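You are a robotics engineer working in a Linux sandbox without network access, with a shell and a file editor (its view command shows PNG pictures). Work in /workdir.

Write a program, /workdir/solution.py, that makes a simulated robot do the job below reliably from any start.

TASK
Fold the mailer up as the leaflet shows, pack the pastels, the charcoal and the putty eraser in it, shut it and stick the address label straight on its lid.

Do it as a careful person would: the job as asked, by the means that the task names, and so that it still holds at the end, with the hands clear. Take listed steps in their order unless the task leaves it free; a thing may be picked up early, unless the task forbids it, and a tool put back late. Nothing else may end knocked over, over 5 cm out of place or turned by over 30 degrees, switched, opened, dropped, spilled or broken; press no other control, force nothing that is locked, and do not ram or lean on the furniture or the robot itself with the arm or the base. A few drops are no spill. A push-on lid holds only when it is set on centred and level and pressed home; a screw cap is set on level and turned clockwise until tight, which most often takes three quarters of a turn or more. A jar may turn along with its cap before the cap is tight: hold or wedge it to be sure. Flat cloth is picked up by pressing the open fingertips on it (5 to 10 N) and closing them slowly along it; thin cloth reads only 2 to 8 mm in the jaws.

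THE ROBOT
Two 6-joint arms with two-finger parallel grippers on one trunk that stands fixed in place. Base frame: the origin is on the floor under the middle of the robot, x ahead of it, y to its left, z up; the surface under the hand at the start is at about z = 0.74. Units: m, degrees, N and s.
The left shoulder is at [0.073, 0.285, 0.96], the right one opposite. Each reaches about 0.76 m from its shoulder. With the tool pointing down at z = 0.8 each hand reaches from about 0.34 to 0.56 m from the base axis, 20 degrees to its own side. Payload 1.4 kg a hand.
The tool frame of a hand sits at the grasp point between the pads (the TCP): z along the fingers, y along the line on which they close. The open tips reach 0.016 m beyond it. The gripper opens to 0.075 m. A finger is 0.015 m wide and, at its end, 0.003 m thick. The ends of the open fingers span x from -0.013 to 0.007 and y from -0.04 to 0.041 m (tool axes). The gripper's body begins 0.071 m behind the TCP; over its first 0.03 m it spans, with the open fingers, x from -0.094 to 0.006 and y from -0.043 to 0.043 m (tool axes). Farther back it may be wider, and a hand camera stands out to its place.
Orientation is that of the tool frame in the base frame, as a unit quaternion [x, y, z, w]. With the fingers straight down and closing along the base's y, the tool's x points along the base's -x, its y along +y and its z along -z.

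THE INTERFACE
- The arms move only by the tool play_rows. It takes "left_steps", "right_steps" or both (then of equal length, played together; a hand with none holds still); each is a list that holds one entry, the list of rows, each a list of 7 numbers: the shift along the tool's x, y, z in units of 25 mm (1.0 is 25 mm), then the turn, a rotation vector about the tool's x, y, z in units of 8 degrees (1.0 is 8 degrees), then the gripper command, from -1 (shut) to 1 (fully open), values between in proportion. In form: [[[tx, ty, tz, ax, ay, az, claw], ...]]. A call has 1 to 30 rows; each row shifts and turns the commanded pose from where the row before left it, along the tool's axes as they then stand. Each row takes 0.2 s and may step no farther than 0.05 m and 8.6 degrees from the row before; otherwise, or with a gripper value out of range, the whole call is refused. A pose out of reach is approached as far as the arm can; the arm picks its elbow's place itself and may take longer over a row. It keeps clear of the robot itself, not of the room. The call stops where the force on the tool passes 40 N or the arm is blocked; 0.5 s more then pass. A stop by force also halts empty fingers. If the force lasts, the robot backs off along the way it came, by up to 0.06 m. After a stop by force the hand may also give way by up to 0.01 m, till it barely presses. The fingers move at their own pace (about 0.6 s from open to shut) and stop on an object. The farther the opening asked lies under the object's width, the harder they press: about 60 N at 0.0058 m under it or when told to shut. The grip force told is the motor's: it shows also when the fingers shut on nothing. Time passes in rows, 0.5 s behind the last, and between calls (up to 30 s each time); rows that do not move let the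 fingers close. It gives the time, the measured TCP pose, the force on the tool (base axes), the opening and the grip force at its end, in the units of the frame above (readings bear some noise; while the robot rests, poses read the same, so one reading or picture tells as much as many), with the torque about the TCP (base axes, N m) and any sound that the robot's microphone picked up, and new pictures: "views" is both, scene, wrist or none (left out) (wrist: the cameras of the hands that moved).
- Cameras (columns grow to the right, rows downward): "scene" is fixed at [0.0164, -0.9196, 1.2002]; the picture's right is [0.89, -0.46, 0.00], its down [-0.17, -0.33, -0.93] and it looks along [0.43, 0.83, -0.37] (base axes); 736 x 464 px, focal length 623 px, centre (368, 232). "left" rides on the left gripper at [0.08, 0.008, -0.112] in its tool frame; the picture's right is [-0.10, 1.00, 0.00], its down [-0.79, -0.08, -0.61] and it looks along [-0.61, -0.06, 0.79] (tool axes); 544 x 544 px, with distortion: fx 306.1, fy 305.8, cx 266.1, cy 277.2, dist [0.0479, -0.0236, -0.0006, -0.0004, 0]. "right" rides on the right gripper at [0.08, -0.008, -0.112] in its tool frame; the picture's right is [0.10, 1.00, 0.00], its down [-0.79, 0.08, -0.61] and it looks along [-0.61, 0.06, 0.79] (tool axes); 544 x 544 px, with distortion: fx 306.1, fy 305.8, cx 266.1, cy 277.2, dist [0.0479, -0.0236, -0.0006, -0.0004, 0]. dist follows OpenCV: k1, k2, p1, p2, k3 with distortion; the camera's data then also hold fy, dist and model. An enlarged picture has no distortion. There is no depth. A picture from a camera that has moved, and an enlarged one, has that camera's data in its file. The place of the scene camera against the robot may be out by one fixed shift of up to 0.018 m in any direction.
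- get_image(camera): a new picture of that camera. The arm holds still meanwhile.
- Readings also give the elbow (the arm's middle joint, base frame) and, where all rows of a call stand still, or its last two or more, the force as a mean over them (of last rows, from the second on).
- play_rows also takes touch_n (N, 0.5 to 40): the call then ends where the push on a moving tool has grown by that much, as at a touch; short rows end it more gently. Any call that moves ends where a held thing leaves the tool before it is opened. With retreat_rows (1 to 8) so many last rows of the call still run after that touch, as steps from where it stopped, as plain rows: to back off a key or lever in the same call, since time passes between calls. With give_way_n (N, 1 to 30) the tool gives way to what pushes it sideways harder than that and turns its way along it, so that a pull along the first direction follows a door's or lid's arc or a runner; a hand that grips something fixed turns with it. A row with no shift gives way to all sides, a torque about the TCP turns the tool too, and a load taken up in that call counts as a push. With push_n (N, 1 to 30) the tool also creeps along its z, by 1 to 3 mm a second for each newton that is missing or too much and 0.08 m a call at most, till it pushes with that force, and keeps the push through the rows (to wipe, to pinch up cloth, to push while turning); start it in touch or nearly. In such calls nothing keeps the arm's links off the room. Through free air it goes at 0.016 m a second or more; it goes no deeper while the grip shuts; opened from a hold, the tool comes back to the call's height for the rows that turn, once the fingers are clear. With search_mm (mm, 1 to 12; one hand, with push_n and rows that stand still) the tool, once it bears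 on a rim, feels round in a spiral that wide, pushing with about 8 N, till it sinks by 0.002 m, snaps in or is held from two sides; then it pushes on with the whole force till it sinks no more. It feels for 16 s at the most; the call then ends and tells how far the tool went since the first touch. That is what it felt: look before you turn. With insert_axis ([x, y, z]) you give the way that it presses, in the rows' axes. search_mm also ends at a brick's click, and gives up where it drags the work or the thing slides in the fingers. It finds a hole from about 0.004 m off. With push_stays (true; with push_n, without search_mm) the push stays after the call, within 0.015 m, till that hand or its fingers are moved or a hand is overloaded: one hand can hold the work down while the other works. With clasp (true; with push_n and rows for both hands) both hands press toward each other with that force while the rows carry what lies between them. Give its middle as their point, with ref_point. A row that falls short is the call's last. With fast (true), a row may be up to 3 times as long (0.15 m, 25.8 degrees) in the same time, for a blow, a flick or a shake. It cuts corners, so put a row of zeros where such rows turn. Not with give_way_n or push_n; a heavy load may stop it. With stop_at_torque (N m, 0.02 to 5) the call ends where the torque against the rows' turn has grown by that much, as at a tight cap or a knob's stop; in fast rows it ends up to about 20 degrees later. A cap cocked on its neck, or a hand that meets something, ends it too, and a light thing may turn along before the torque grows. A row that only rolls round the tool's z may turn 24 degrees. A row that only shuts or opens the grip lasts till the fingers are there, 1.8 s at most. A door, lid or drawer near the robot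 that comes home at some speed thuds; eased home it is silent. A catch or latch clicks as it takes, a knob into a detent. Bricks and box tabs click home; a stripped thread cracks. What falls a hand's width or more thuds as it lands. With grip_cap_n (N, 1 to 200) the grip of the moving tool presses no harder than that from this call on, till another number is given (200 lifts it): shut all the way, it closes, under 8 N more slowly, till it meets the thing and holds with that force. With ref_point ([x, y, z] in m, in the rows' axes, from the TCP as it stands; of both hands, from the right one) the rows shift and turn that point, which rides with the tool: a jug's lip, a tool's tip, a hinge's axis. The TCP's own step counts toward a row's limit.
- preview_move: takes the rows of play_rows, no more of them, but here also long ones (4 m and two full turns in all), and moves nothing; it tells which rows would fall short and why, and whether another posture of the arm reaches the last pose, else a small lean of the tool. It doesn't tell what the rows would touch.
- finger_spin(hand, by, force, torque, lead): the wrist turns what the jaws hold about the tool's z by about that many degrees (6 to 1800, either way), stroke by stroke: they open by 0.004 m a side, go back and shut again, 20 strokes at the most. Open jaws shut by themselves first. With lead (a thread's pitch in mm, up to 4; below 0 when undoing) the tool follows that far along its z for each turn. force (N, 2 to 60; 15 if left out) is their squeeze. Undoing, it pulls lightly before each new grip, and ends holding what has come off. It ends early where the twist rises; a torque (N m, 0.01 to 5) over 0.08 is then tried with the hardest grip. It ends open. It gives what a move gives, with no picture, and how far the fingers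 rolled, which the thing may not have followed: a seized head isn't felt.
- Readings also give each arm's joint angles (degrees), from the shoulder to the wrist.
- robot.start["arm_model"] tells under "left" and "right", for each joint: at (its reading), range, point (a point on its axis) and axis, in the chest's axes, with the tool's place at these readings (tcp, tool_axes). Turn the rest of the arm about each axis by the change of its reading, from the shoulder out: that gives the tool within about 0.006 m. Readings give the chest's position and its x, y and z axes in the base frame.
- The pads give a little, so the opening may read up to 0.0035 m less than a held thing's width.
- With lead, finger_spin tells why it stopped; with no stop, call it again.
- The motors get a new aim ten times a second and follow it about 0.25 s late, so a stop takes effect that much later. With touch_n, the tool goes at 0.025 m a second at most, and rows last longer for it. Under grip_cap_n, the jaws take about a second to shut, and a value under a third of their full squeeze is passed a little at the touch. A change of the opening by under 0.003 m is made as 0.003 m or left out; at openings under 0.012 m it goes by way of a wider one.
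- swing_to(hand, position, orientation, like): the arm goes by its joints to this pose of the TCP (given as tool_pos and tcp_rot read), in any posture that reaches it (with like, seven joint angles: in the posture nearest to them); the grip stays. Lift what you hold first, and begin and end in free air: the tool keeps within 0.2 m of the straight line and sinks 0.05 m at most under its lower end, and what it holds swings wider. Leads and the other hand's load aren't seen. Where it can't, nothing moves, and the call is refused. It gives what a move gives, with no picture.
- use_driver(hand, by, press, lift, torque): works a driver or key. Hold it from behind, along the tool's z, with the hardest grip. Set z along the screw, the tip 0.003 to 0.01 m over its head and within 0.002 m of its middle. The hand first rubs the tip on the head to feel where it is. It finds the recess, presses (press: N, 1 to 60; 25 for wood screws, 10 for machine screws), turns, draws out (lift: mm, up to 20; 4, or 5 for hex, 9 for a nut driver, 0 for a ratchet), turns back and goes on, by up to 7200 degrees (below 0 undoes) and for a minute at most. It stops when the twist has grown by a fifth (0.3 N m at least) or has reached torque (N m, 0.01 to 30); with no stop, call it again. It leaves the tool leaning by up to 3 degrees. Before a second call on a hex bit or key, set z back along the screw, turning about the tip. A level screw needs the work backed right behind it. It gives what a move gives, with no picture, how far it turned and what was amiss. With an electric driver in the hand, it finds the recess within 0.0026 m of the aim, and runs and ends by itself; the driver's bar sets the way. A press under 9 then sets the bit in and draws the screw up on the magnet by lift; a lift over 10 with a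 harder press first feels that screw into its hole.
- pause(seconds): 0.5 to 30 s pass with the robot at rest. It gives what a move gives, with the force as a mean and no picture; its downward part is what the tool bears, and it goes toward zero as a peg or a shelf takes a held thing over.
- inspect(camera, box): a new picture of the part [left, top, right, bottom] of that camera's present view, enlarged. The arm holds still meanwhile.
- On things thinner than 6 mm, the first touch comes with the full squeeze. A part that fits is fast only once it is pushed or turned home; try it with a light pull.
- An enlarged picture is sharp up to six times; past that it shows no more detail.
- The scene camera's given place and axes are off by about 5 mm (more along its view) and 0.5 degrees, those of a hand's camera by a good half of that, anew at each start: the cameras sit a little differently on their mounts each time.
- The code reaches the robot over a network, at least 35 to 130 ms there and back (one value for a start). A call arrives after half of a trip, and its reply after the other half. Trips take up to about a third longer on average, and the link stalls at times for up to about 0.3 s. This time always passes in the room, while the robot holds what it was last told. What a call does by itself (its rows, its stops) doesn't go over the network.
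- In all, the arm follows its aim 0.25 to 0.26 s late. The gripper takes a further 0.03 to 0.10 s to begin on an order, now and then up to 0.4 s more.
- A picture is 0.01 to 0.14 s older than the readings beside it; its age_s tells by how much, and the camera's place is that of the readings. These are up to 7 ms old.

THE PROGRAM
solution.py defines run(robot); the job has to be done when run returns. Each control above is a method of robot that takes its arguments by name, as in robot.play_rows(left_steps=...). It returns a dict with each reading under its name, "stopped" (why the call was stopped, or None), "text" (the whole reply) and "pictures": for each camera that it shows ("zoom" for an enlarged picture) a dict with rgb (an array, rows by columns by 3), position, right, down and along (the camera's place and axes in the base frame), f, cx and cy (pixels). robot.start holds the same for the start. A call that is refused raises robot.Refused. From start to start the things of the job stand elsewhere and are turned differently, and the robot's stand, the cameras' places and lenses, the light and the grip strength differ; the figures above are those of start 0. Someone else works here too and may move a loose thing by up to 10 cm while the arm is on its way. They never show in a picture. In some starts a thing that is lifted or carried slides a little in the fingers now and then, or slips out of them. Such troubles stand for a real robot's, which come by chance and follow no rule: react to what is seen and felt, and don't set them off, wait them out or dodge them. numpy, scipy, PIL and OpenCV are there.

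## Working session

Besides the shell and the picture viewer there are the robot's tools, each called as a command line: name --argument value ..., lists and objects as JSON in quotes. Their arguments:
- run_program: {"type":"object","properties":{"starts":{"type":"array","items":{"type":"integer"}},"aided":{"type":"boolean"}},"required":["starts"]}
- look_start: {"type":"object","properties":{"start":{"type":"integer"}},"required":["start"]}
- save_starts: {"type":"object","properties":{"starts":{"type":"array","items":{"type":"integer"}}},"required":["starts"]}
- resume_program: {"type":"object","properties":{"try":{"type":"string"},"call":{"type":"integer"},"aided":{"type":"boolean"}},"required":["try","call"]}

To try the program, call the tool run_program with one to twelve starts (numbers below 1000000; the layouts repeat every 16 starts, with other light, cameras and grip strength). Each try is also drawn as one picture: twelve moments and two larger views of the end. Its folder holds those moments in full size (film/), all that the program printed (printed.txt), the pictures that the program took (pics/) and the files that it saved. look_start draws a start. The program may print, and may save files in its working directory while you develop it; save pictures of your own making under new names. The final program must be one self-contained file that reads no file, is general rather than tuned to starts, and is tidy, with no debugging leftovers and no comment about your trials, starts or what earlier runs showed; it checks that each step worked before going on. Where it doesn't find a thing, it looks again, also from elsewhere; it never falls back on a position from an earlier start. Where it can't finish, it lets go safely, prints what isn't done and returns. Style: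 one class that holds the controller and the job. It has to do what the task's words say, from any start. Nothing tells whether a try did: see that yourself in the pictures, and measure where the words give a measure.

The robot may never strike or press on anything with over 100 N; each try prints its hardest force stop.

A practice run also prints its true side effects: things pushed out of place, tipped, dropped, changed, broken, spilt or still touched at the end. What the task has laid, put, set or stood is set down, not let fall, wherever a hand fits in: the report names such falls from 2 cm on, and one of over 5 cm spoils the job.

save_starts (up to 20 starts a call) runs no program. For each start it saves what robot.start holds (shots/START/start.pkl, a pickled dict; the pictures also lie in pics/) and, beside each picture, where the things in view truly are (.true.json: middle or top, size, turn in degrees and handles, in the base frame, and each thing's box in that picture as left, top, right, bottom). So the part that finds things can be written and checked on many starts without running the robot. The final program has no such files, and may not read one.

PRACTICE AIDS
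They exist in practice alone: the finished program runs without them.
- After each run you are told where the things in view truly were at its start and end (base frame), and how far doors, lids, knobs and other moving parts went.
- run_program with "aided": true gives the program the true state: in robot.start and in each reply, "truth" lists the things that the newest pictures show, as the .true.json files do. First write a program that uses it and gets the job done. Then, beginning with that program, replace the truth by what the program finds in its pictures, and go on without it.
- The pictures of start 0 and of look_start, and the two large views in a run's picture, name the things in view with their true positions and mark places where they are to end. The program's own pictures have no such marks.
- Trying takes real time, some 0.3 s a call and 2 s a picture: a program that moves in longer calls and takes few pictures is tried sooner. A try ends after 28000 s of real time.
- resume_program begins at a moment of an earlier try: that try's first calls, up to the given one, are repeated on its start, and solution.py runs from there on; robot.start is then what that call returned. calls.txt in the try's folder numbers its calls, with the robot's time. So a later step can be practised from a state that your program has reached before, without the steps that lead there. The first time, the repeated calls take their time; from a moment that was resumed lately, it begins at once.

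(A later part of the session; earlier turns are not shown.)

```bash
cd /workdir && cat dev/lid.py && cat dev/ctl.py
```

```text
    # ------------------------------------------------------------ the lid's flaps

    def bending(self, h, grip, angles, rests, weight):
        """The pose in which a hand that pinches a flap of the lid holds the creases at `angles` against their spring."""
        point, R = self.held(grip, **angles)
        creases = [self.crease(name, **angles) for name in ("back", *angles)]
        A = np.array([np.r_[np.cross(C[:3, 0], (point - C[:3, 3]) * MM), C[:3, 0]] for C in creases])
        moments = [0] + [crease_moment(name, angle, rests[name]) for name, angle in angles.items()]
        effort, slack = np.diag([100.0] * 3 + [0.5] * 3), np.diag([0.1] + [1e-4] * len(angles))
        load = np.r_[-weight * UP, 0, 0, 0]
        wrench = load + effort @ A.T @ np.linalg.solve(A @ effort @ A.T + slack, moments - A @ load)
        return self.pressing(h, point, R, wrench[:3], moment=wrench[3:])

    def between(self, **ends):
        """The states through which the creases pass on their way to these angles."""
        begins = [self.angles[name] for name in ends]
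        count = int(np.abs(np.subtract(list(ends.values()), begins)).max() / 12) + 2
        return [dict(zip(ends, k)) for k in np.linspace(begins, list(ends.values()), count)[1:]]

    def carry(self, grips, rests, lid, angle, weight=0):
        """Takes pinched flaps of the lid, and the lid by them, to these angles."""
        states = self.between(lid=lid, **{grip.panel: angle for grip in grips.values()})
        self.turning({h: [self.bending(h, grip, {name: state[name] for name in ("lid", grip.panel)},
                                       {"lid": max(rests[0], state["lid"] - 6), grip.panel: rests[1]}, weight)
                          for state in states] for h, grip in grips.items()}, states, speed=0.08, rest=1)
        self.note(list(grips)[0], 'carried')

    def fold_tuck(self):
        self.clamp("left", lean=38)
        self.park("right")
        grips = {"right": grip_on("tuck", (15, 272), (-0.6, -1), (1, 0))}
        self.pinch("right", grips["right"], 75, tuck=36)
        self.carry(grips, (self.angles["lid"], 0), -32, 112)
        self.dwell("right", 'bent')
        self.carry(grips, (-6, 68), -3, 73)
        self.release("right")
        self.angles.update(lid=-3, tuck=66)
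        self.side_view("right", lid=(-60, 20), tuck=(0, 120))
        require(self.angles["tuck"] > 45, "the tuck flap isn't folded")

    def fold_wing(self, h):
        """One finger pushes the wing round while the other comes to back the lid, and the two squeeze the fold."""
        s, name = SIDE[h], "wing" + h[0].upper()
        R = rx(-2) @ ry(s * 62) @ down(90 - 90 * s)

        def fork(wing, lid, back, off=0.0, pushing=False):
            P = panel_poses({**self.angles, "lid": lid, name: wing})[name]
            point = apply(P, np.array([s * 129, 192, -off]) * MM) / MM
            gap = np.clip(61 + back - point[1], 0, 75)
            force = P[:3, 2] * (1, wing < 90, 0) * crease_moment(name, wing) / (42 * MM) * pushing
            return self.pressing(h, point, R, force, np.array([-7.5, s * gap / 2, 16]) * MM), gap

        self.clamp(OTHER[h], lean=25 if h == "left" else 38)
        self.side_view(h, lid=(-45, 15))
        start = fork(0, self.angles["lid"], -99, off=24)[0]
        self.glide({h: shifted(start, self.mailer[:3, :3] @ (s * 55, 0, 25) * MM)}, jaws=0)
        self.move({h: start}, rest=1)
        way = [(12, self.angles["lid"], -99), (20, 6, -30), (40, 7, -15), (60, 4, 5), (78, 2, 18), (95, 0, 18), (112, 0, 10),
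               (128, 0, 3), (140, 0, 0), (151, 0, 0)]
        path, gaps = zip(*(fork(*row, pushing=True) for row in way))
        self.turning({h: path}, [{name: wing, "lid": lid} for wing, lid, _ in way], jaws=list(gaps), speed=0.04, rest=2)
        self.dwell(h, 'squeezed')
        way = [(135, 0, 3), (115, 0, 8), (95, 0, 12), (75, 0, 12)]
        path, gaps = zip(*(fork(*row) for row in way))
        self.turning({h: path}, [{name: max(wing, 92), "lid": lid} for wing, lid, _ in way], jaws=list(gaps), speed=0.06)
        self.move({h: shifted(self.goal[h], self.mailer[:3, :3] @ (s * 60, 0, 20) * MM)})
        self.note(h, 'free')
        self.park(h)
        self.side_view(h, lid=(-30, 15), **{name: (0, 120)})
        require(self.angles[name] > 78, f"the lid's {h} wing isn't folded in")

    def spot(self, panel, place, off=0.0, **angles):
        """A place (mm) on a panel's outer face, and the way into the panel there."""
        P = panel_poses({**self.angles, **angles})[panel]
        return apply(P, np.array([*place, -3 - off]) * MM) / MM, P[:3, 2]

    def tuck_in(self):
        """One hand presses the lid down while the other bends the tuck flap in behind the front wall."""
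        on_lid, tuck_spot, rest = rx(-6) @ ry(-35) @ down(180), (-7, 284), self.angles["tuck"]

        def on_tuck(lid):
            return rx(np.interp(lid, (-15, 45), (20, 50))) @ ry(25) @ down(0)

        def lever(lid):
            return np.interp(lid, (18, 42), (55, 45))

        def bending(tuck):
            return PANELS["tuck"].stiffness * (tuck - rest) / (40 * MM)

        def pusher(lid, tuck):
            point, normal = self.spot("tuck", tuck_spot, 3, lid=lid, tuck=tuck)
            return self.pressing("right", point, on_tuck(lid), normal * bending(tuck))

        def backer(lid, tuck):
            point, normal = self.spot("lid", (7, 130 + lever(lid)), lid=lid)
            moment = 0.33 - bending(tuck) * (30 + 114 * np.cos(np.radians(tuck))) * MM
            return self.pressing("left", point, on_lid, normal * moment / (lever(lid) * MM))

        def bend(lid, tuck, harder=0.0):
            states = self.between(lid=lid, tuck=tuck)
            self.turning({"left": [shifted(backer(**state), -harder * MM * UP) for state in states],
                          "right": [pusher(**state) for state in states]}, states, speed=0.03, rest=2)
            self.note("left", 'tuck%d' % lid)
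            self.note("right", 'tuck')

        if self.angles["lid"] < 35 and not self.at_home(24):
            self.clamp("left", lean=38)
        self.release(*HANDS)
        self.side_view("right", lid=(-30, 70))
        lid = self.angles["lid"]
        self.glide({"right": self.at(self.spot("tuck", tuck_spot, 30)[0] + (30, -10, 25), on_tuck(lid))}, jaws=0)
        self.move({"right": [self.at(self.spot("tuck", tuck_spot, off)[0], on_tuck(lid)) for off in (25, 6)]}, speed=0.08, rest=1)
        states = self.between(lid=max(18, lid + 4), tuck=rest + 8)
        self.turning({"right": [pusher(**state) for state in states]}, states, speed=0.05, rest=1)
        self.note("right", 'lowered')
        over = self.spot("lid", (7, 130 + lever(self.angles["lid"])), 18)[0]
        self.glide({"left": self.at(over + (-110, 0, 50), on_lid)}, jaws=0)
        self.move({"left": self.at(over, on_lid)}, rest=1)
        self.move({"left": backer(**states[-1])}, speed=0.04, rest=1)
        self.note("left", 'backed')
        bend(42, rest + 14)
        self.locate("right", lid=(20, 70))
        bend(43, 110)
        for harder in (0, 4, 8):
            bend(66, 109, harder)
            before = self.mailer
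            self.locate("left", lid=(20, 85))
            require((inv(before) @ self.mailer)[1, 3] > -25 * MM, "the mailer has slid from under the lid's finger")
            if self.angles["lid"] > 64:
                break
        require(self.angles["lid"] > 62, "the tuck flap doesn't go in")
        bend(68, 102, harder)
        self.move({"right": self.hand("right") @ pose((0, 0, -20 * MM)),
                   "left": self.pressing("left", self.tip("left"), on_lid, -11 * UP)}, speed=0.04)
        self.note("left", 'tucked')
        self.move({"right": self.at((10, -75, 140), on_tuck(0))})

    def shut(self):
        if self.angles["lid"] < 72:
            self.tuck_in()
        R, states = rx(27) @ ry(25) @ down(0), [dict(lid=lid, tuck=171 - 0.9 * lid) for lid in (66, 75, 85, 90)]
        self.glide({"right": self.at((0, -25, 135), R)}, jaws=0)
        self.turning({"right": [self.pressing("right", self.spot("lid", (-7, 222), **state)[0], R, -5 * UP) for state in states]},
                     states, speed=0.05)
        self.note("right", 'down')
        self.move({"right": self.pressing("right", self.tip("right"), R, -18 * UP)}, speed=0.04)
        self.dwell("right", 'home', 30)
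        self.lift_off(*(h for h in HANDS if self.tip(h)[2] < 150), height=150)
        self.park("left")
        self.angles.update(lid=91.5, tuck=88, wingL=92, wingR=92)
        self.side_view("right", lid=(0, 95))
        require(self.angles["lid"] > 84.5, "the lid doesn't stay shut")
        self.lock(back=90.5, lid=91, tuck=88, wingL=92, wingR=92)


# ---------------------------------------------------------------- the job

PARKED = np.array([-8, 4, 101, 73, 90, -8.0])
SURVEY = np.array([(0, 21, 103, 67, 51, -8), (27, -18, 144, -1, 81, 26), (72, 7, 120, 52, 134, -43),
                   (57, 53, 52, 76, 104, -74), (63, 38, 62, 78, 130, 66)], float)
# Where the mailer is sought, from where it should be: shifts (mm) and a turn.
GUESSES = [(0, 0, 0), (0, -10, -4), (0, -10, 4), (0, 12, 0), (70, 0, 0), (-70, 0, 0), (0, 70, 0), (0, -70, 0),
           (0, 25, 25), (0, 25, -25), (60, 60, 0), (-60, 60, 0), (60, -60, 0), (-60, -60, 0)]
POINT = np.array([0, 0, TIP])
UP = np.array([0, 0, 1.0])
# The ways of the fingertips that work on a side: their place across the mailer and above the table (mm), the hand's
# lean, the opening (mm), the push across and up (N), and the angles of the outer wall, the wall's top and the inner wall.
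RAISING = np.array([
    (215, 7, 2, 72, 0, 0, 0, 0, 15), (207, 8, 4, 72, -2.5, 0, 0, 0, 16), (203, 25, 13, 64, -3, 1, 0, 3, 22),
    (195, 44, 25, 54, -3, 1, 2, 7, 31), (181, 59, 32, 46, -2.5, 1, 8, 10, 35), (163, 79, 30, 44, -2, 1, 20, 10, 37),
    (136, 100, 20, 44, -2.5, 1, 40, 10, 36), (105, 112, 10, 44, -2.5, 1, 61, 8, 32), (82, 115, 5, 44, -2.5, 0, 76, 7, 29),
    (135, 105, 20, 50, 0, 0, 53, 1, 19), (188, 90, 34, 50, 0, 0, 33, 0, 22)], float)
CREASING = np.array([
    (152, 39, 35, 36, 0, 0, 33, 0, 22), (152, 39, 35, 0, 0, 0, 34, 15, 5), (157, 31, 14, 0, 2, -3, 31, 43, 2),
    (161, 22, -7, 0, 2, -4, 18, 77, 2), (163, 12, -28, 0, 1.5, -4, 6, 96, 16), (145, 48, -10, 0, 0, 0, 42, 57, 1),
    (145, 48, -10, 30, 0, 0, 31, 50, 18), (138, 95, -10, 40, 0, 0, 31, 50, 18), (140, 145, 0, 50, 0, 0, 31, 50, 18)], float)
ROLLING = np.array([
    (200, 120, 30, 60, 0, 0, 31, 50, 18), (195, 78, 30, 60, 0, 0, 31, 50, 18), (140, 64, 30, 60, -2, 0, 51, 73, 24),
    (105, 70, 28, 54, -3, -1, 73, 72, 23), (86, 62, 25, 44, -3, -3, 82, 77, 26), (84, 48, 16, 38, -3, -4, 88, 92, 33),
    (85, 33, 6, 34, -2, -3, 90, 95, 48), (87, 16, 0, 32, -1, 0, 90, 92, 66)], float)
WING_CORNER = np.array([141, 243, 0]) * MM
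OVER_SIDE = rx(20) @ down(-90)
SIDE_HOME = {"fear": 89.6, "bear": 89.6, "outer": 89.6, "top": 86, "inner": 93}
LID_GRIP = {h: grip_on("lid", (s * 76, 184), (-s * 0.77, -0.64), (s, 0)) for h, s in SIDE.items()}
CORNER = np.array([-7.5 * MM, 0, TIP])
# The way of the fingertips that lay the label down: their place along the lid and above it (mm).
LAYING = [(20.5, 92), (12, 83), (6.5, 77), (-4, 66), (-13, 54), (-20, 40), (-23, 27), (-25, 16)]
# The pitch and twist with which a hand can take the label, the best first; the later ones keep farther from the body.
LABEL_GRIPS = [(46, 0), (43, 0), (40, 0), (40, -5), (38, -8), (36, -12), (34, -18)]
PLATFORM_FRONT = 0.15
BOARD, FEEDER = TABLE + 8 * MM, TABLE + 75 * MM
GOODS_PLACES = [(0.4, -0.35), (0.26, -0.37), (0.5, -0.34), (0.33, -0.46), (0.44, -0.48), (0.3, -0.24), (0.42, -0.22)]
LABEL_PLACES = [(0.39, 0.38), (0.3, 0.36), (0.47, 0.4), (0.36, 0.5), (0.36, 0.25)]
# For each of the goods: how far from its middle it is gripped (mm), with what force (N), and where in the mailer
# its left end is set down (mm).
PACKING = {"charcoal": (10, 10, (-63, 8)), "pastels": (18, 10, (-73, -13)), "putty eraser": (0, 6, (33, -13))}


class Unfinished(Exception):
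    """A step has not had its effect."""


def require(condition, trouble):
    if not condition:
        raise Unfinished(trouble)


class Job:
    """The controller of both arms, what is known of the mailer, and the steps of the job."""

    def __init__(self, robot):
        self.robot = robot
        self.reply = robot.start
        chest = np.array(robot.start["chest position"])
        self.chain = {h: make_chain(robot.start["arm_model"][h], chest) for h in HANDS}
        self.errors = {h: ERROR_MEAN.copy() for h in HANDS}
        self.mount = dict(MOUNTS)
        self.heading = {h: np.zeros(6) for h in HANDS}
        self.opening = {h: 75 for h in HANDS}
        self.command, self.aimed, self.goal = {}, {}, {}
        self.resync()
        self.adrift = set()
        self.mailer = self.home = self.label = self.carrier = self.clamping = self.pin = self.set_down = None
        self.angles = dict.fromkeys(list(PANELS)[1:], 0.0)
        self.locked = set()
        self.holding = {}
        self.clicks = 0

    # ------------------------------------------------------------ readings

    def joints(self, h):
        return np.array(self.reply[h + "_joint angles"])[JOINTS]

    def read_pose(self, h):
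        return pose(self.reply[h + "_tool_pos"], Rotation.from_quat(self.reply[h + "_tcp_rot"]).as_matrix())

    def gap(self, h):
        return self.reply[h + "_finger_gap"]

    def force(self, h):
        return np.array(self.reply[h + "_wrist_force"])

    def hand(self, h):
        """Where the hand truly is."""
        q, chain = self.joints(h), self.chain[h]
        return self.read_pose(h) @ inv(forward(chain, q)[0]) @ self.posed(h, q - PLAY * self.heading[h])

    def posed(self, h, q):
        return true_forward(self.chain[h], self.errors[h], q)

    def tip(self, h, local=POINT):
        """A point of the hand in the mailer's frame, in millimetres."""
        return apply(inv(self.mailer) @ self.hand(h), local) / MM

    def take(self, reply):
        before = {h: self.joints(h) for h in HANDS}
        self.reply = reply
        self.clicks += reply["text"].count("click")
        for h in HANDS:
            moved = self.joints(h) - before[h]
            self.heading[h] = np.clip(self.heading[h] + moved / 0.15 * (np.abs(moved) > 0.15), -1, 1)
        if self.carrier:
            h, grip = self.carrier
            T = self.hand(h) @ grip
            self.mailer = flat_pose(T[0, 3], T[1, 3], yaw_of(T))

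    def attach(self, h):
        """From now on the mailer is taken to move with this hand."""
        self.carrier = h, inv(self.hand(h)) @ self.mailer

    def aim_at(self, h, q):
        self.command[h], self.aimed[h], self.goal[h] = forward(self.chain[h], q)[0], q, self.posed(h, q)

    def resync(self):
        for h in HANDS:
            self.command[h], self.aimed[h], self.goal[h] = self.read_pose(h), self.joints(h), self.hand(h)

    # ------------------------------------------------------------ motion

    def at(self, point, R, local=POINT):
        """The hand's pose with its point `local` on `point` (mm) and turned by R, both in the mailer's frame."""
        return self.mailer @ hand_at(np.array(point, float) * MM, R, local)

    def posture(self, h, goal):
        q, margin = any_inverse(self.chain[h], self.errors[h], goal)
        if margin < 0.5:
            raise Unfinished(f"the {h} hand can't reach {np.round(goal[:3, 3], 3)}: {np.round(q)}")
        return q

    def pressing(self, h, point, R, force, local=POINT, moment=(0, 0, 0)):
        """As `at`, but so far beyond that the soft joints push there with `force` and twist with `moment`."""
        q = self.posture(h, self.at(point, R, local))
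        T, points, axes = forward(self.chain[h], q)
        M = self.mailer[:3, :3]
        torque = np.cross(axes, apply(T, local) - points) @ M @ force + axes @ M @ moment
        return self.posed(h, q + np.degrees(torque / STIFFNESS))

    def move(self, paths, speed=0.15, rest=0, jaws=None, halts=3, **options):
        """Takes each hand through its poses, in step with the other; `jaws` is the opening (mm), or one for each pose."""
        paths = {h: [p] if isinstance(p, np.ndarray) else list(p) for h, p in paths.items()}
        legs = max(map(len, paths.values()))
        paths = {h: [self.goal[h]] + p + p[-1:] * (legs - len(p)) for h, p in paths.items()}
        goals, marks = {h: [] for h in paths}, []
        for i in range(legs):
            steps = [untwist(inv(p[i]) @ p[i + 1]) for p in paths.values()]
            n = max(max(np.linalg.norm(s[:3]) / (0.2 * speed), np.degrees(np.linalg.norm(s[3:])) / 7.5) for s in steps)
            n = max(1, int(np.ceil(n - 1e-6)))
            marks.append(n + (marks[-1] if marks else -1))
            for h, p in paths.items():
                goals[h] += [blend(p[i], p[i + 1], k / n) for k in range(1, n)] + [p[i + 1]]
        goals = {h: g + g[-1:] * rest for h, g in goals.items()}
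        openings = {h: np.interp(range(len(g)), marks, np.broadcast_to(self.opening[h] if jaws is None else jaws, legs))
                    for h, g in goals.items()}
        postures = {h: self.plan(h, g) for h, g in goals.items()}
        count = marks[-1] + 1 + rest
        for i in range(0, count, 30):
            rows = {h + "_steps": [self.rows(h, q[i:i + 30], openings[h][i:i + 30])] for h, q in postures.items()}
            self.take(self.robot.play_rows(**rows, **options))
            halt = re.search(r"(?:stopped in|the arm can:) rows? (\d+)", self.reply["text"])
            done = i + int(halt[1]) if halt else min(i + 30, count)
            for h in goals:
                self.aim_at(h, postures[h][done - 1])
                self.opening[h] = openings[h][done - 1]
            if halt or self.reply["stopped"]:
                self.after_halt(goals)
                require(halts, "an arm is halted time and again")
                if done < count:
                    self.move({h: g[done:] for h, g in goals.items()}, speed, halts=halts - 1,
                              jaws=None if jaws is None else openings[h][done:], **options)
                return

    def after_halt(self, moving):
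        """Readies the hands to take up a move that has ended early, unless an arm has met something."""
        stopped, idle = self.reply["stopped"], {h: self.goal[h] for h in HANDS if h not in moving}
        self.adrift.update(HANDS if stopped else moving)
        if stopped:
            self.resync()
            require("left the tool" in stopped, stopped)
            if idle:
                self.move(idle, speed=0.05, halts=1)
        else:
            short = re.search(r"short by ([\d.]+) m and ([\d.]+) deg", self.reply["text"])
            require(short and float(short[1]) < 0.012 and float(short[2]) < 6, "an arm fell short of its aim")

    def plan(self, h, goals):
        postures = [self.aimed[h]]
        for goal in goals:
            q, margin = inverse(self.chain[h], self.errors[h], goal, postures[-1])
            require(margin > 0.3, f"the {h} hand can't reach {np.round(goal[:3, 3], 3)}")
            postures.append(q)
        return postures[1:]

    def rows(self, h, postures, openings):
        poses = [self.command[h]] + [forward(self.chain[h], q)[0] for q in postures]
        steps = [untwist(inv(a) @ b) for a, b in zip(poses, poses[1:])]
        return [np.r_[step[:3] / 0.025, np.degrees(step[3:]) / 8, np.clip(opening / 37.5 - 1, -1, 1)].tolist()
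                for step, opening in zip(steps, openings)]

    def glide(self, goals, **options):
        """Takes each hand by its joints to a pose or a posture."""
        ends = {h: g if g.ndim == 1 else self.posture(h, g) for h, g in goals.items()}
        n = max(int(np.abs(q - self.aimed[h]).max() / 4.5) + 1 for h, q in ends.items())
        return self.move({h: [self.posed(h, k) for k in np.linspace(self.aimed[h], q, n + 1)[1:]]
                          for h, q in ends.items()}, speed=0.24, **options)

    def can_reach(self, h, first, *others):
        """Whether the hand can glide to the first pose and go on through the others."""
        ends, margins = zip(*(any_inverse(self.chain[h], self.errors[h], goal) for goal in (first, *others)))
        if min(margins) < 4:
            return False
        postures = [*np.linspace(self.aimed[h], ends[0], 9)[1:], *ends[1:]]
        rows = self.rows(h, postures, [self.opening[h]] * len(postures))
        return "short" not in self.robot.preview_move(**{h + "_steps": [rows]})["text"]

    def jaws(self, h, opening, **options):
        self.move({h: self.goal[h]}, jaws=opening, **options)

    def rise(self, *hands, height=0.94):
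        self.move({h: shifted(self.goal[h], (0, 0, max(0.0, height - self.goal[h][2, 3]))) for h in hands})

    def park(self, *hands):
        """Takes the hands out of the way, where one that has been halted gets an exact aim again."""
        away = {h: PARKED for h in hands if np.abs(self.aimed[h] - PARKED).max() > 1}
        if away:
            self.glide(away)
        for h in sorted(self.adrift.intersection(hands)):
            T = self.command[h]
            self.take(self.robot.swing_to(hand=h, position=T[:3, 3].tolist(), like=self.reply[h + "_joint angles"],
                                          orientation=Rotation.from_matrix(T[:3, :3]).as_quat().tolist()))
            self.adrift.remove(h)

    def settle(self, h, goal, within=1.0 * MM, tries=3, local=POINT):
        """Shifts the command until the fingertips rest at `goal`."""
        for _ in range(tries):
            miss = apply(goal, local) - apply(self.hand(h), local)
            if np.linalg.norm(miss) < within:
                break
            self.move({h: shifted(self.goal[h], miss)}, rest=1)

    # ------------------------------------------------------------ seeing

    def look(self, h):
        view = make_view(self.robot.get_image(camera=h)["pictures"][h])
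        view.hand, view.gap, view.q = h, self.gap(h), self.joints(h) - PLAY * self.heading[h]
        view.slip = view.T @ inv(MOUNTS[h]) @ inv(forward(self.chain[h], self.joints(h))[0])
        view.T = view.slip @ self.posed(h, view.q) @ self.mount[h]
        hide(view, [apply(inv(self.mount[h]), hull) for hull in hand_hulls(view.gap)], 6)
        g = OTHER[h]
        joints = forward(self.chain[g], self.joints(g))[1]
        links = [(self.hand(g), hull) for hull in hand_hulls(self.gap(g)) + WRIST_HULLS]
        links += [(np.eye(4), np.vstack([joints[i] + BALL, joints[i + 1] + BALL])) for i in (2, 3)]
        hide(view, [apply(inv(view.T) @ T, hull) for T, hull in links], 8)
        return view

    def facing(self, eye, target, frame=None):
        """The hand's pose that shows `target` from `eye` (mm) in the part of the picture that the fingers leave free."""
        R = aim(np.subtract(target, eye), -UP) @ ry(15)
        return (self.mailer if frame is None else frame) @ hand_at(np.multiply(eye, MM), R, MOUNTS["left"][:3, 3] * (1, 0, 1))

    def locate(self, h, **doubt):
        """Learns the mailer's place and shape from the hand's camera; the named creases may stand anywhere in a range."""
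        view, best = self.look(h), None
        loose = [name for name, angle in self.angles.items() if abs(angle) > 3 and name not in self.locked]
        for x, y, yaw in GUESSES:
            far = np.hypot(x, y) > 20
            if best and (far or best.share > 0.75):
                break
            fit = fit_mailer(view, self.mailer @ flat_pose(x * MM, y * MM, yaw, 0), self.angles, doubt, loose)
            if fit and fit.share > (best.share if best else 0.6 if far else 0.45):
                best = fit
        self.seen(view, best, doubt)
        require(best, "the mailer isn't seen where it was")
        self.mailer, self.angles = best.mailer, best.angles
        if self.carrier:
            self.attach(self.carrier[0])

    def side_view(self, h, **doubt):
        self.glide({h: self.facing((SIDE[h] * 260, -110, 270), (SIDE[h] * 90, 0, 35))}, rest=2)
        self.locate(h, **doubt)

    def sight(self, h, name, near, least=0.68, **search):
        """The pose of a thing's top, if the hand's camera shows it in the plane of `near`."""
        top, score = find_print(self.look(h), name, near, **search)
        self.sighted(name, top, score)
        return top if score > least else None

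    def search(self, h, name, places, level, **search):
        """Looks down at one place after another, and gives the pose of a thing's top as soon as it shows."""
        for x, y in places:
            near = flat_pose(x, y, -90, level)
            eye = 0, min((0.26 - x) * 700, -15), (1.05 - level) / MM
            self.glide({h: self.facing(eye, (0, 0, 0), near)}, jaws=75, rest=2)
            top = self.sight(h, name, near, **search)
            if top is not None:
                return top
        return None

    def survey(self):
        """Looks at the flat blank from many postures to learn where it and the hands truly are."""
        views = []
        self.rise(*HANDS)
        self.park(*HANDS)
        for h in HANDS:
            for i, q in enumerate(SURVEY):
                self.glide({h: q}, jaws=0 if i == 3 else 75, rest=2)
                view = self.look(h)
                view.blank, view.information, share = fit_blank(view, find_blank(view)[0])
                self.say(h[0] + '%.2f' % share)
                if share > 0.7:
                    views.append(view)
            self.park(h)
            require(sum(view.hand == h for view in views) > 2, f"the {h} hand's camera doesn't show the blank")
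        misfit = self.calibrate(views)
        self.say('misfit', np.round(misfit, 1))
        require(misfit.max() < 12, "the pictures of the blank don't agree")

    def calibrate(self, views):
        """Fits the arms' errors and the blank's place to the pictures of the flat blank."""
        n = len(ERROR_MEAN)
        for h in HANDS:
            self.mount[h] = fit_mount(h, [v for v in views if v.hand == h])
        noise = np.diag(np.array([0.4 * MM] * 3 + [0.002] * 3) ** 2)
        roots = [np.linalg.inv(np.linalg.cholesky(9 * np.linalg.inv(v.information) + noise)) for v in views]

        def residual(x):
            parts = []
            for v, root in zip(views, roots):
                errors = x[:n] if v.hand == "left" else x[n:2 * n]
                camera = v.slip @ true_forward(self.chain[v.hand], errors, v.q) @ self.mount[v.hand]
                parts.append(root @ untwist(inv(camera) @ flat_pose(*x[-3:]) @ inv(v.blank)))
            return np.concatenate(parts)

        seen = views[-1].T @ views[-1].blank
        place = [seen[0, 3], seen[1, 3], yaw_of(seen)]
        x = prior = np.r_[ERROR_MEAN, ERROR_MEAN, place]
        spread = np.r_[ERROR_SPREAD, ERROR_SPREAD, 0.1, 0.1, 20]
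        for scale in (200, 20, 4):
            x, _, r = solve(residual, x, prior, spread, scale, sigma=1, rounds=2)
        self.errors, self.mailer = {"left": x[:n], "right": x[n:2 * n]}, flat_pose(*x[-3:])
        for h in HANDS:
            self.goal[h] = self.posed(h, self.aimed[h])
        return np.abs(r).reshape(-1, 6).max(1)
```

```bash
cd /workdir && cat dev/fin.py && cat dev/dbg.py && cat dev/ed.py && cp -r dev bak/dev_117
```

```text
    # ------------------------------------------------------------ the goods

    def present_tray(self):
        """Slides the open mailer to where the right hand can load it."""
        self.home = flat_pose(0.39, np.clip(self.label[1, 3] - 0.355, -0.025, 0), -90)
        self.clamp("left" if self.mailer[1, 3] > 0 else "right")
        self.release(*HANDS)
        self.side_view("right", lid=(-45, 15))

    def grip_for(self, name, top):
        """A grip that the right hand can take with the thing in view: its turn on the thing's top, the hand's pose in
        that turned frame, and the thing's size along and across the fingers."""
        length, width, height = PRINTS[name].size
        for lean in (8, -12) if length < 60 else (8, 0):
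            for yaw in (90, 270, 0, 180) if length < 60 else (0, 180):
                grip = SimpleNamespace(turn=pose(R=rz(yaw)), size=(width, length) if yaw % 180 else (length, width),
                                       pose=hand_at(np.array([PACKING[name][0], 0, 4.5 - height]) * MM, ry(lean) @ down(0)))
                goal = top @ grip.turn @ grip.pose
                if (goal @ MOUNTS["right"])[0, 3] > PLATFORM_FRONT and self.can_reach("right", goal):
                    return grip
        raise Unfinished(f"the {name} can't be reached")

    def feel_down(self, h, level):
        """Lowers the fingertips until they, or what they hold, touch down at about this level, and takes the load off."""
        low = shifted(self.goal[h], (level - 6 * MM - apply(self.hand(h), POINT)[2]) * UP)
        self.move({h: shifted(low, 18 * MM * UP)}, speed=0.1)
        self.move({h: low}, speed=0.04, rest=1)
        self.move({h: shifted(low, max(apply(self.hand(h), POINT)[2] - level + 6 * MM, 0) * UP)})

    def take_hold(self, name, top, grip, beyond=0.0):
        """Shuts the fingers on a thing's sides, so far (mm) `beyond` the grip's place, and gives the hand's pose."""
        h, relative = "right", grip.turn @ shifted(grip.pose, (beyond * MM, 0, 0))
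        self.glide({h: shifted(top @ grip.turn @ grip.pose, 60 * MM * UP)}, jaws=75)
        self.move({h: shifted(self.goal[h], -32 * MM * UP)}, rest=2)
        top = self.sight(h, name, top, least=0.5, reach=20, swing=12)
        require(top is not None, f"the camera has lost the {name}")
        self.move({h: shifted(top @ relative, 22 * MM * UP)}, jaws=grip.size[1] + 23, rest=1)
        self.settle(h, self.goal[h], within=1.5 * MM, tries=2)
        self.feel_down(h, BOARD)
        self.move({h: shifted(self.goal[h], 3 * MM * UP)})
        self.jaws(h, 0, grip_cap_n=PACKING[name][1], rest=7)
        self.note(h, 'gripped')
        return top @ relative

    def make_room(self, name, top, grip):
        """Where other goods lie too near a thing for the fingers, slides it away by a free end; gives its top's new pose."""
        h, (length, width), frame = "right", grip.size, top @ grip.turn @ pose((PACKING[name][0] * MM, 0, 0))
        here = np.clip(top[:2, 3], np.min(GOODS_PLACES, 0), np.max(GOODS_PLACES, 0))
        others = {other: self.search(h, other, [here], top[2, 3], least=0.55, reach=120)
                  for other in list(PACKING)[list(PACKING).index(name) + 1:]}
        rims = np.vstack([np.empty((0, 3))] + [apply(inv(frame) @ T, rim(other)[0]) / MM
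                                               for other, T in others.items() if T is not None])

        def room(beyond):
            near = rims[np.abs(rims[:, 0] - beyond + 3) < 15, 1]
            return np.array([np.min(s * near[s * near > 0] - width / 2, initial=48) for s in (-1, 1)])

        if room(0).min() > 19:
            return top
        places = np.linspace(2 - length / 2, length / 2 - 2, 30) - PACKING[name][0]
        self.take_hold(name, top, grip, max(places, key=lambda beyond: min(room(beyond).min(), 20) - abs(beyond) / 100))
        aside = frame[:3, 1] * np.diff(room(0)) / 2 * MM
        self.move({h: shifted(self.goal[h], aside + 2 * MM * UP)}, speed=0.04, rest=1)
        self.note(h, 'aside')
        self.jaws(h, width + 9, grip_cap_n=200, rest=2)
        self.move({h: shifted(self.goal[h], 60 * MM * UP)})
        return shifted(top, aside)

    def put_in(self, name, top):
        """Carries a thing over the mailer's side and sets it on the floor, the hand leaning away from the nearer wall."""
        h, grip, (end, row) = "right", self.grip_for(name, top), PACKING[name][2]
        length, width = grip.size
        place = self.mailer @ pose(np.array([end + length / 2, row, 2 + PRINTS[name].size[2]]) * MM, rx(row / 2.2))
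        over = place @ pose(98 * MM * UP) @ grip.pose

        def check_hold():
            if self.gap(h) < 10 * MM:
                self.set_down = None
            require(abs(self.gap(h) / MM - width) < 6, f"the fingers don't hold the {name}")

        around = self.take_hold(name, self.make_room(name, top, grip), grip)
        self.set_down = h, around
        self.move({h: shifted(around, (TABLE + 0.12 - around[2, 3]) * UP)}, speed=0.1)
        check_hold()
        self.glide({h: shifted(over, self.mailer[:3, 0] * (0.28 - (end + length / 2) * MM))})
        check_hold()
        self.move({h: over}, rest=1)
        self.note(h, 'over')
        self.set_down = h, place @ grip.pose
        self.settle(h, over, within=1.5 * MM, tries=2)
        self.move({h: shifted(self.goal[h], place[:3, 2] * -72 * MM)}, speed=0.1)
        check_hold()
        self.feel_down(h, TABLE + 9 * MM)
        self.note(h, 'set')
        self.jaws(h, width + 9, grip_cap_n=200, rest=2)
        self.set_down = None
        self.move({h: shifted(self.goal[h], place[:3, 2] * 98 * MM)})

    def pack(self, name):
        h, height = "right", PRINTS[name].size[2] * MM
        top = self.search(h, name, GOODS_PLACES, BOARD + height)
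        if top is not None and (np.abs(inv(self.mailer) @ top)[:2, 3] > (0.095, 0.06)).any():
            self.put_in(name, top)
        self.side_view(h, lid=(-45, 15))
        self.glide({h: self.facing((95, -25, 275), (15, 0, 20))}, jaws=75, rest=2)
        top = self.sight(h, name, self.mailer @ pose((CARD + height) * UP), least=0.45, reach=70)
        require(top is not None, f"the {name} can't be seen in the mailer")
        x, y = (inv(self.mailer) @ top)[:2, 3] / MM
        self.say('in mailer', round(x), round(y))
        if name == "charcoal" and -4 < y < 32:
            self.nudge_back(x, y - PRINTS[name].size[1] / 2)

    def nudge_back(self, x, face):
        """Slides what has been set down to the back wall, which leaves the front of the floor free."""
        h, R = "right", ry(8) @ down(0)
        self.hover(h, (x, face - 15), R, jaws=0)
        self.move({h: self.at((x, face - 15, 32), R)}, rest=1)
        self.move({h: [self.at((x, face - 15, 9), R), self.at((x, 23, 9), R)]}, speed=0.04, rest=1)
        self.note(h, 'nudged')
        self.move({h: [self.at((x, 0, z), R) for z in (20, 130)]})
        self.side_view(h, lid=(-45, 15))

    # ------------------------------------------------------------ the label

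    def find_label(self):
        places = LABEL_PLACES if self.label is None else [self.label[:2, 3]] + LABEL_PLACES
        label = self.search("left", "label", places, FEEDER, swing=24)
        require(label is not None, "the label can't be found")
        self.label = label

    def on_label(self, pitch=46, twist=0):
        """How the left hand is turned on the label: where that lies near the robot's body, it leans away from this."""
        return rx(pitch) @ rz(twist) @ ry(np.interp(self.label[0, 3], (0.315, 0.34), (-38, -30))) @ down(0)

    def take_label(self):
        """Pinches the end that overhangs the feeder and lifts the label off."""
        def by(y, z, steeper=0):
            return self.label @ hand_at(np.array([-4, y, z]) * MM, self.on_label(pitch - steeper, twist), CORNER)

        way_in = (-36, 70, 6), (-43, 34, 6), (-45, 14, 6), (-37, 0)
        self.find_label()
        self.jaws("left", 50, rest=1)
        for pitch, twist in LABEL_GRIPS:
            if self.can_reach("left", *(shifted(by(*row), (-5 * MM, 0, 0)) for row in way_in)):
                break
        self.glide({"left": by(*way_in[0])})
        self.move({"left": by(*way_in[1])}, speed=0.08, rest=2)
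        seen = fit_label(self.look("left"), [self.label], np.array([10 * MM] * 3 + [0.04] * 3))
        require(seen is not None, "the label isn't where it was seen")
        self.say('label off', (apply(inv(self.label) @ seen, (0, -0.04, 0)) - (0, -0.04, 0)) / MM, pitch, twist)
        self.label = shifted(self.label, apply(seen, (0, -0.04, 0)) - apply(self.label, (0, -0.04, 0)))
        self.move({"left": [by(*row) for row in way_in[2:]]}, speed=0.05, rest=1)
        self.settle("left", self.goal["left"], within=1.5 * MM, tries=2)
        self.note("left", 'at label', CORNER)
        self.jaws("left", 40)
        self.set_down = "left", by(-38, 14)
        self.move({"left": [by(-37, 3), by(-37, 10)]}, jaws=[18, 0], speed=0.01, rest=3)
        self.note("left", 'label pinched', CORNER)
        self.move({"left": [by(-34, 35), by(-20, 80), by(-10, 125)]}, speed=0.05)

    def lay_label(self):
        """Measures how the label hangs in the fingers, sets its far edge on the lid and lays it down from there."""
        def holding(y, z):
            return self.at((7, y, 72 + z), self.on_label(), CORNER)

        pinched = inv(holding(0, 0)) @ self.mailer @ pose(np.array([11, 0, 72]) * MM, rx(-54.5))
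        hangs = [pinched @ pose(R=rz(angle)) @ pose((0, 37 * MM, 0)) for angle in (0, -12, 12, -24, 24)]
        spread = np.array([6 * MM, 5 * MM, 2 * MM, 0.04, 0.02, 0.12])
        self.glide({"left": holding(-25, 125)})
        for y in (-25, -10, -35):
            self.move({"left": holding(y, 92)}, speed=0.06, rest=3)
            seen = fit_label(self.look("right"), [self.hand("left") @ T for T in hangs], spread, free=84)
            if seen is not None:
                break
        require(seen is not None, "the label isn't in the fingers")
        slip = inv(self.hand("left") @ hangs[0]) @ seen
        self.say('slip', slip[:3, 3] / MM, yaw_of(slip))
        mend = hangs[0] @ inv(flat_pose(*slip[:2, 3], yaw_of(slip), 0)) @ inv(hangs[0])
        way = [holding(y, z) @ mend for y, z in LAYING]
        self.move({"left": way[:2]}, speed=0.04, rest=2)
        self.note("left", 'ready', CORNER)
        lag = apply(way[1], CORNER) - apply(self.hand("left"), CORNER)
        way = [shifted(T, lag) for T in way[2:] if self.over_lid(T)]
        self.move({"left": way}, speed=0.03, rest=1)
        self.set_down = None
        self.note("left", 'laid', CORNER)
        R = rx(5) @ ry(28) @ down(0)
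        self.glide({"right": self.at((50, 30, 125), R)}, jaws=0)
        self.dab((5, 30), R)
        self.jaws("left", 16, rest=3)
        self.move({"left": [shifted(way[-1], self.mailer[:3, :3] @ k * MM) for k in ((0, -42, 2), (0, -48, 54))]}, speed=0.04)
        self.park("left")
        self.lift_off("right", height=90)

    def over_lid(self, T):
        """Whether a hand in this pose keeps clear of the shut mailer."""
        points = np.vstack([(hull[:, None] * u + hull * (1 - u)).reshape(-1, 3) for hull in hand_hulls(0.016) for u in (0.25, 0.5)])
        return not (np.abs(apply(inv(self.mailer) @ T, points)) < (0.098, 0.057, 0.069)).all(1).any()

    def dab(self, spot, R):
        z = 72 + 0.04 * spot[1] + 7 * abs(R[2, 0])
        self.move({"right": self.at((*spot, z + 12), R)}, speed=0.1)
        self.move({"right": [self.at((*spot, z - 1), R), self.pressing("right", (*spot, z), R, -9 * UP)]}, speed=0.05, rest=1)

    def label_on_lid(self):
        self.glide({"right": self.facing((200, 20, 260), (13, 10, 85))}, jaws=75, rest=2)
        return self.sight("right", "label", self.mailer @ pose(72 * MM * UP), least=0.15, reach=40, swing=30)

    def stick_label(self):
        self.home = flat_pose(0.39, 0.04, -102)
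        self.slide_home(75, 74, within=14)
        if self.label_on_lid() is None:
            self.tried(self.locate, "right")
            self.take_label()
            self.lay_label()

    def press_label(self):
        """Presses the label on from its far end to its near one, and checks how it lies."""
        R = rx(8) @ ry(12) @ down(0)
        self.glide({"right": self.at((11, 40, 100), R)}, jaws=0)
        for y in np.linspace(47.5, -47.5, 6):
            for x in (11, -13, 35):
                self.dab((x, y), R)
                self.move({"right": shifted(self.hand("right"), 10 * MM * UP)})
            self.note("right", 'dab')
        self.lift_off("right", height=150)
        label = self.label_on_lid()
        require(label is not None, "the label isn't seen on the lid")
        self.say('on lid', (inv(self.mailer) @ label)[:2, 3] / MM, yaw_of(inv(self.mailer) @ label))
        require(abs(yaw_of(inv(self.mailer) @ label)) < 8, "the label lies askew")
        self.park("right")

    # ------------------------------------------------------------ the whole job

    def stand_back(self, h):
        """Opens a hand a little and takes it up and away, leaning it as the arm's reach asks."""
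        self.withdraw(h, opening=self.gap(h) / MM + 12, by=15)
        R = (inv(self.mailer) @ self.hand(h))[:3, :3]
        point = (self.tip(h) - 50 * R[:, 2]) * (1, 1, 0) + 175 * UP
        goals = [self.at(point, rx(lean) @ R) for lean in (0, 15, 30)]
        self.glide({h: max(goals, key=lambda T: min(any_inverse(self.chain[h], self.errors[h], T)[1], 3))})

    def let_go(self, keep=()):
        """Sets down what a hand carries and takes the hands clear, but for one that has a panel to `keep`."""
        if self.set_down:
            (h, T), self.set_down = self.set_down, None
            self.move({h: [shifted(T, max(0.0, self.goal[h][2, 3] - T[2, 3]) * UP), T]}, speed=0.08)
        for h in sorted(HANDS, key=lambda h: h in self.holding):
            if h not in self.holding and np.abs(self.aimed[h] - PARKED).max() > 1 and self.tip(h)[2] < 165:
                self.stand_back(h)
            if self.holding.get(h) not in keep or not MM < self.gap(h) < 9 * MM:
                self.release(h)

    def look_again(self, creases):
        """Finds the mailer anew, and how the creases that were last worked on stand."""
        doubt = {name: (-45, 125) for name in creases if name not in self.locked}
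        for h in HANDS if any(name.endswith("L") for name in creases) else HANDS[::-1]:
            if h not in self.holding:
                if self.tried(self.side_view, h, **doubt):
                    return
                self.park(h)

    def tried(self, action, *args, **options):
        try:
            action(*args, **options)
            return True
        except (Unfinished, self.robot.Refused, np.linalg.LinAlgError) as trouble:
            print("Trouble:", trouble)
            self.troubled(trouble)
            return False

    def attempt(self, step, creases):
        for keep in [("front", "lid")] * 2 + [()] * 3:
            if self.tried(step):
                return True
            if self.mailer is not None:
                if not self.tried(self.let_go, keep):
                    self.tried(self.let_go)
                self.tried(self.look_again, creases)
        return False

    def steps(self):
        """The job: each step's name, its method and the creases that it works on."""
        h, g = HANDS if self.home is None or self.label[1, 3] > min(0.355, self.label[0, 3]) else HANDS[::-1]
        H, G = h[0].upper(), g[0].upper()
        return [("find the mailer", self.survey, []),
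                ("lay the blank square", self.square_up, []),
                ("fold up the front wall", partial(self.front_wall, h), ["front"]),
                ("fold in one front ear", partial(self.front_ear, g), ["front", "fear" + G]),
                ("fold in the other front ear", partial(self.front_ear, h), ["front", "fear" + H]),
                ("fold up the back wall", partial(self.back_wall, h), ["back", "lid"]),
                ("roll in one side", partial(self.side, h), ["back", "lid", "outer" + H, "inner" + H]),
                ("roll in the other side", partial(self.side, g), ["outer" + G, "inner" + G]),
                ("set the mailer ready", self.present_tray, ["lid"]),
                *[(f"pack the {name}", partial(self.pack, name), ["lid"]) for name in PACKING],
                ("fold the tuck flap", self.fold_tuck, ["lid", "tuck"]),
                ("fold the right wing", partial(self.fold_wing, "right"), ["lid", "wingR"]),
                ("fold the left wing", partial(self.fold_wing, "left"), ["lid", "wingL"]),
                ("shut the lid", self.shut, ["lid", "tuck"]),
                ("lay the label on the lid", self.stick_label, []),
                ("press the label on", self.press_label, [])]

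    def run(self, first=0):
        for i in range(first, len(self.steps())):
            name, step, creases = self.steps()[i]
            self.starting(i, name)
            if not self.attempt(step, creases):
                print("Not done:", "; ".join(name for name, _, _ in self.steps()[i:]))
                return
        print("The mailer is folded, packed, shut and labelled.")

import pickle, os, time, traceback, glob
np.set_printoptions(precision=3, suppress=True, linewidth=200)
LOG=open('log.txt','w')
def log(*a): print(*a,file=LOG,flush=True)
SHORT={'front wall':'front','back wall':'back','lid':'lid','tuck flap':'tuck'}
for _s,_t in(('left','L'),('right','R')):
    for _a,_b in(('front ear','fear'),('back ear','bear'),('outer wall','outer'),('wall top','top'),('inner wall','inner'),('lid wing','wing')): SHORT[f'{_s} {_a}']=_b+_t
def fm(v,n=1): return ','.join(f'{x:.{n}f}' for x in v)
WATCH={}; LAST=[99,99]; SNAP={}; PEEK={}; STEP={}; STOP=[]
class Counted:
    def __init__(s,robot,n=0): s.r=robot; s.n=n; s.start=robot.start; s.Refused=robot.Refused; s.truth=robot.start.get('truth',[])
    def __getattr__(s,k):
        def f(**kw):
            s.n+=1
            r=getattr(s.r,k)(**kw)
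            if 'truth' in r: s.truth=r['truth']
            for t in s.truth:
                n=SHORT.get(t['name'][7:])
                if n in WATCH and 'now' in t and abs(t['now']-WATCH[n])>0.9:
                    WATCH[n]=t['now']; log('   ~',s.n,n,t['now'],'<'.join(f.name for f in traceback.extract_stack()[::-1][2:5]))
            if k!='preview_move':
                ex=[l for l in r['text'].split('\n') if not l.startswith(('left_','right_','chest','t:','left joints','right joints','taken')) and 'times; it has' not in l and 'stops so far' not in l and l.strip()]
                if ex or r['stopped']: log('   #',s.n,k,r['stopped'] or '',' | '.join(ex)[:260])
            elif 'short' in r['text']: log('   #',s.n,'preview',r['text'][-230:].replace('\n',' '))
            return r
        return f
class Dbg(Job):
    def ck(s,tag):
        d={k:v for k,v in s.__dict__.items() if k!='robot' and not callable(v)}; d['reply']={k:v for k,v in s.reply.items() if k!='pictures'}
        pickle.dump((s.robot.n,d),open(f'ck_{tag}.pkl','wb'))
    def note(s,h,tag,local=(0,0,TIP)):
        s.show(h,tag,local); s.ck('c%d'%s.robot.n)
        if tag in PEEK:
            for g in HANDS:
                v=s.look(g); s.seen(v,fit_mailer(v,s.mailer,s.angles,PEEK[tag],['wingL','wingR']),PEEK[tag])
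        if tag in SNAP: s.snap(*SNAP.pop(tag))
        if tag in STOP: raise SystemError(tag)
    def starting(s,i,name):
        log('=====',i,name,'call',s.robot.n,'t',s.reply['t'],time.strftime('%H:%M:%S')); s.ck(str(i))
        if i>=LAST[0]: raise SystemError('last')
    def troubled(s,e):
        log(s.robot.n,'TROUBLE',str(e)[:160],[f"{f.name}:{f.lineno}" for f in traceback.extract_tb(e.__traceback__)][1:]); LAST[1]-=1
        if LAST[1]<0: raise SystemError('troubles')
    def say(s,*a): log(s.robot.n,*a)
    def sighted(s,name,T,score):
        t=thing(s,name); log(s.robot.n,'SIGHT',name,'%.2f'%score,fm([*T[:2,3]*1000,yaw_of(T)],0),t and 'true '+fm([*np.array(t['centre'])*1000,t['yaw'],t['tilt']],0))
    def seen(s,view,fit,doubt):
        tr=s.ang(); m=s.tm()
        d=dict(view.__dict__); d.pop('votes',0)
        pickle.dump(dict(view={k:(v.astype('f2') if k in('colour','chroma','teal','grey') else v) for k,v in d.items()},mailer=s.mailer,angles=dict(s.angles),doubt=doubt,true=tr,tm=m),open(f'view_{s.robot.n:03d}.pkl','wb'))
        if not fit: log(s.robot.n,'SEE',view.hand[0],'no fit'); return
        mv=inv(s.mailer)@fit.mailer; e=inv(s.tpose())@fit.mailer if m else np.eye(4)
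        log(s.robot.n,'SEE',view.hand[0],'%.2f/%d'%(fit.share,sum(fit.shown.values())),'mv',fm([*mv[:2,3]*1000,yaw_of(mv)]),'err',fm([*e[:2,3]*1000,yaw_of(e)],0),' '.join(f"{k}={v:.0f}"+(f"({tr[k]:.0f})" if k in tr and abs(tr[k]-v)>2 else '') for k,v in fit.angles.items() if k in doubt or (k in tr and abs(tr[k]-v)>3)))
    def turning(s,paths,states,**o):
        n=STEP.get(len(states),0)
        if not n: return Job.turning(s,paths,states,**o)
        for i in range(0,len(states),n):
            Job.turning(s,{h:p[i:i+n] for h,p in paths.items()},states[i:i+n],**{k:(v[i:i+n] if isinstance(v,list) else v) for k,v in o.items()})
            h=list(paths)[0]; s.note(h,'st%d'%(i//n),(0,SIDE[h]*s.gap(h)/2,TIP))
            if 'st%d'%(i//n) in STOP: raise Unfinished('stop')
    def tpose(s):
        m=s.tm(); return flat_pose(m['centre'][0],m['centre'][1],m['yaw'])
    def follow(s):
        "truth-aided update of mailer pose and angles"
        s.take(s.robot.play_rows(left_steps=[[[0,0,0,0,0,0,s.opening['left']/37.5-1]]],views='scene'))
        T=s.tpose()
        if 'off' not in s.__dict__: s.off=s.mailer@inv(T)
        s.mailer=s.off@T; s.angles.update(s.ang())
    def ang(s):
        return {SHORT[t['name'][7:]]:t['now'] for t in s.robot.truth if 'moves' in t and t['name'][7:] in SHORT}
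    def tm(s):
        for t in s.robot.truth:
            if t['name']=='mailer': return t
    def mm(s,m):
        if not m: return ''
        t=f"M({m['centre'][0]},{m['centre'][1]},{m['centre'][2]},{m['yaw']},t{m['tilt']}) "
        if t==s.__dict__.get('_m'): return ''
        s._m=t; return t
    def tr(s):
        m=s.tm(); old=s.__dict__.setdefault('_a',{}); new={k:v for k,v in sorted(s.ang().items()) if abs(v-old.get(k,0))>0.7}; old.update(new)
        return s.mm(m)+' '.join(f'{k}={v:.0f}' for k,v in new.items())
    def show(s,h,tag='',local=(0,0,TIP)):
        T=s.hand(h); M=inv(s.mailer); p=apply(M@T,local)*1000; g=apply(M@s.goal[h],local)*1000
        log(s.robot.n,tag,h[0],'p',fm(p),'d',fm(g-p,0),'F',fm(M[:3,:3]@s.force(h),0),'g%.0f'%(s.gap(h)*1000),s.tr())
    def snap(s,at=(0,0,0.04),w=0.16):
        sc=s.scene; v=apply(s.mailer,at)-sc['position']; z=v@sc['along']; c=np.array([v@sc['right'],v@sc['down']])/z*sc['f']+[sc['cx'],sc['cy']]; k=w*sc['f']/z
        s.robot.inspect(camera='scene',box=[int(max(0,c[0]-k*1.58)),int(max(0,c[1]-k)),int(min(736,c[0]+k*1.58)),int(min(464,c[1]+k))]); log(s.robot.n,'snap',s.tr())
def begin(robot,ck=None):
    if ck is None:
        j=Dbg(Counted(robot)); j.scene={k:v for k,v in robot.start['pictures']['scene'].items() if k!='rgb'}; return j
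    n,d=pickle.load(open(sorted(glob.glob(f'/workdir/runs/{ck[0]}*/ck_{ck[1]}.pkl'),key=len)[0],'rb')); j=Dbg.__new__(Dbg); j.carrier=None; j.adrift=set(); j.__dict__.update(d); j.robot=Counted(robot,n); return j
def run(robot):
    try: exp(robot)
    except Exception as e: log("EXC",repr(e)[:200],[f"{f.name}:{f.lineno}" for f in traceback.extract_tb(e.__traceback__)][1:])
def ori(az,tx=0,ty=0):
    "mailer-frame orientation: camera side toward azimuth az, then top leaned by tx toward +x, ty toward +y"
    z=-unit([np.tan(np.radians(tx)),np.tan(np.radians(ty)),1]); ax=np.cross((0,0,-1),z); n=np.linalg.norm(ax)
    R=aim((0,0,-1),(np.cos(np.radians(az)),np.sin(np.radians(az)),0))
    return (turn(ax/n,np.degrees(np.arcsin(n))) if n>1e-9 else np.eye(3))@R
def wz(j,h,local=POINT,w=50):
    c=apply(inv(j.mount[h]),local); u,v=c[:2]/c[2]*306+(266,277)
    j.robot.inspect(camera=h,box=[int(max(0,u-w)),int(max(0,v-w)),int(min(544,u+w)),int(min(544,v+w))])
def cheat(j):
    m=j.tm(); j.mailer=flat_pose(m['centre'][0],m['centre'][1],m['yaw'])
def cs(t): return np.cos(np.radians(t)),np.sin(np.radians(t))
def refind(j,h):
    v=j.look(h); T,H,share=fit_blank(v,j.mailer); T=v.T@T; j.mailer=flat_pose(T[0,3],T[1,3],yaw_of(T)); log('refind %.2f'%share,fm(T[:3,3]*1000),'%.1f'%yaw_of(T),j.tr())
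def thing(j,name):
    for t in j.robot.truth:
        if t['name']==name: return t
def lab(j,tag,name='label'):
    t=thing(j,name); log(j.robot.n,tag,t and {k:v for k,v in t.items() if k not in('name','box')})
def preview(j,h,Ts):
    q,m=any_inverse(j.chain[h],j.errors[h],Ts[0])
    if m<1: return 'ik'
    qs=list(np.linspace(j.aimed[h],q,11)[1:])
    for T in Ts[1:]: qs.append(inverse(j.chain[h],j.errors[h],T,qs[-1])[0])
    t=j.robot.r.preview_move(**{h+'_steps':[j.rows(h,qs,[40]*len(qs))]})['text']
    return t

def resume(robot,*ck):
    j=begin(robot,ck); j.robot.truth=robot.start.get('truth',[]); return j
def auto(robot,pattern):
    "resume from the checkpoint that matches robot.start"
    best=None
    for f in glob.glob('/workdir/runs/'+pattern):
        r=pickle.load(open(f,'rb'))[1]['reply']
        e=sum(np.abs(np.subtract(r[h+'_joint angles'],robot.start[h+'_joint angles'])).sum() for h in HANDS)+abs(r['t']-robot.start['t'])
        if best is None or e<best[0]: best=e,f
    log('auto',best); f=best[1]
    return resume(robot,f.split('/')[3],os.path.basename(f)[3:-4])
def sub(f,a,b,n=1):
    s=open('/workdir/dev/'+f).read(); assert s.count(a)==n,(f,a,s.count(a)); open('/workdir/dev/'+f,'w').write(s.replace(a,b))
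def redef(f,name,new):
    import re
    s=open('/workdir/dev/'+f).read(); m=re.search(r'^( *)def '+name+r'\(.*?(?=^\n+(?:\1(?:def |# --)|\S)|\Z)',s,re.S|re.M); assert m,name
    open('/workdir/dev/'+f,'w').write(s[:m.start()]+new.strip('\n')+'\n'+s[m.end():])
```

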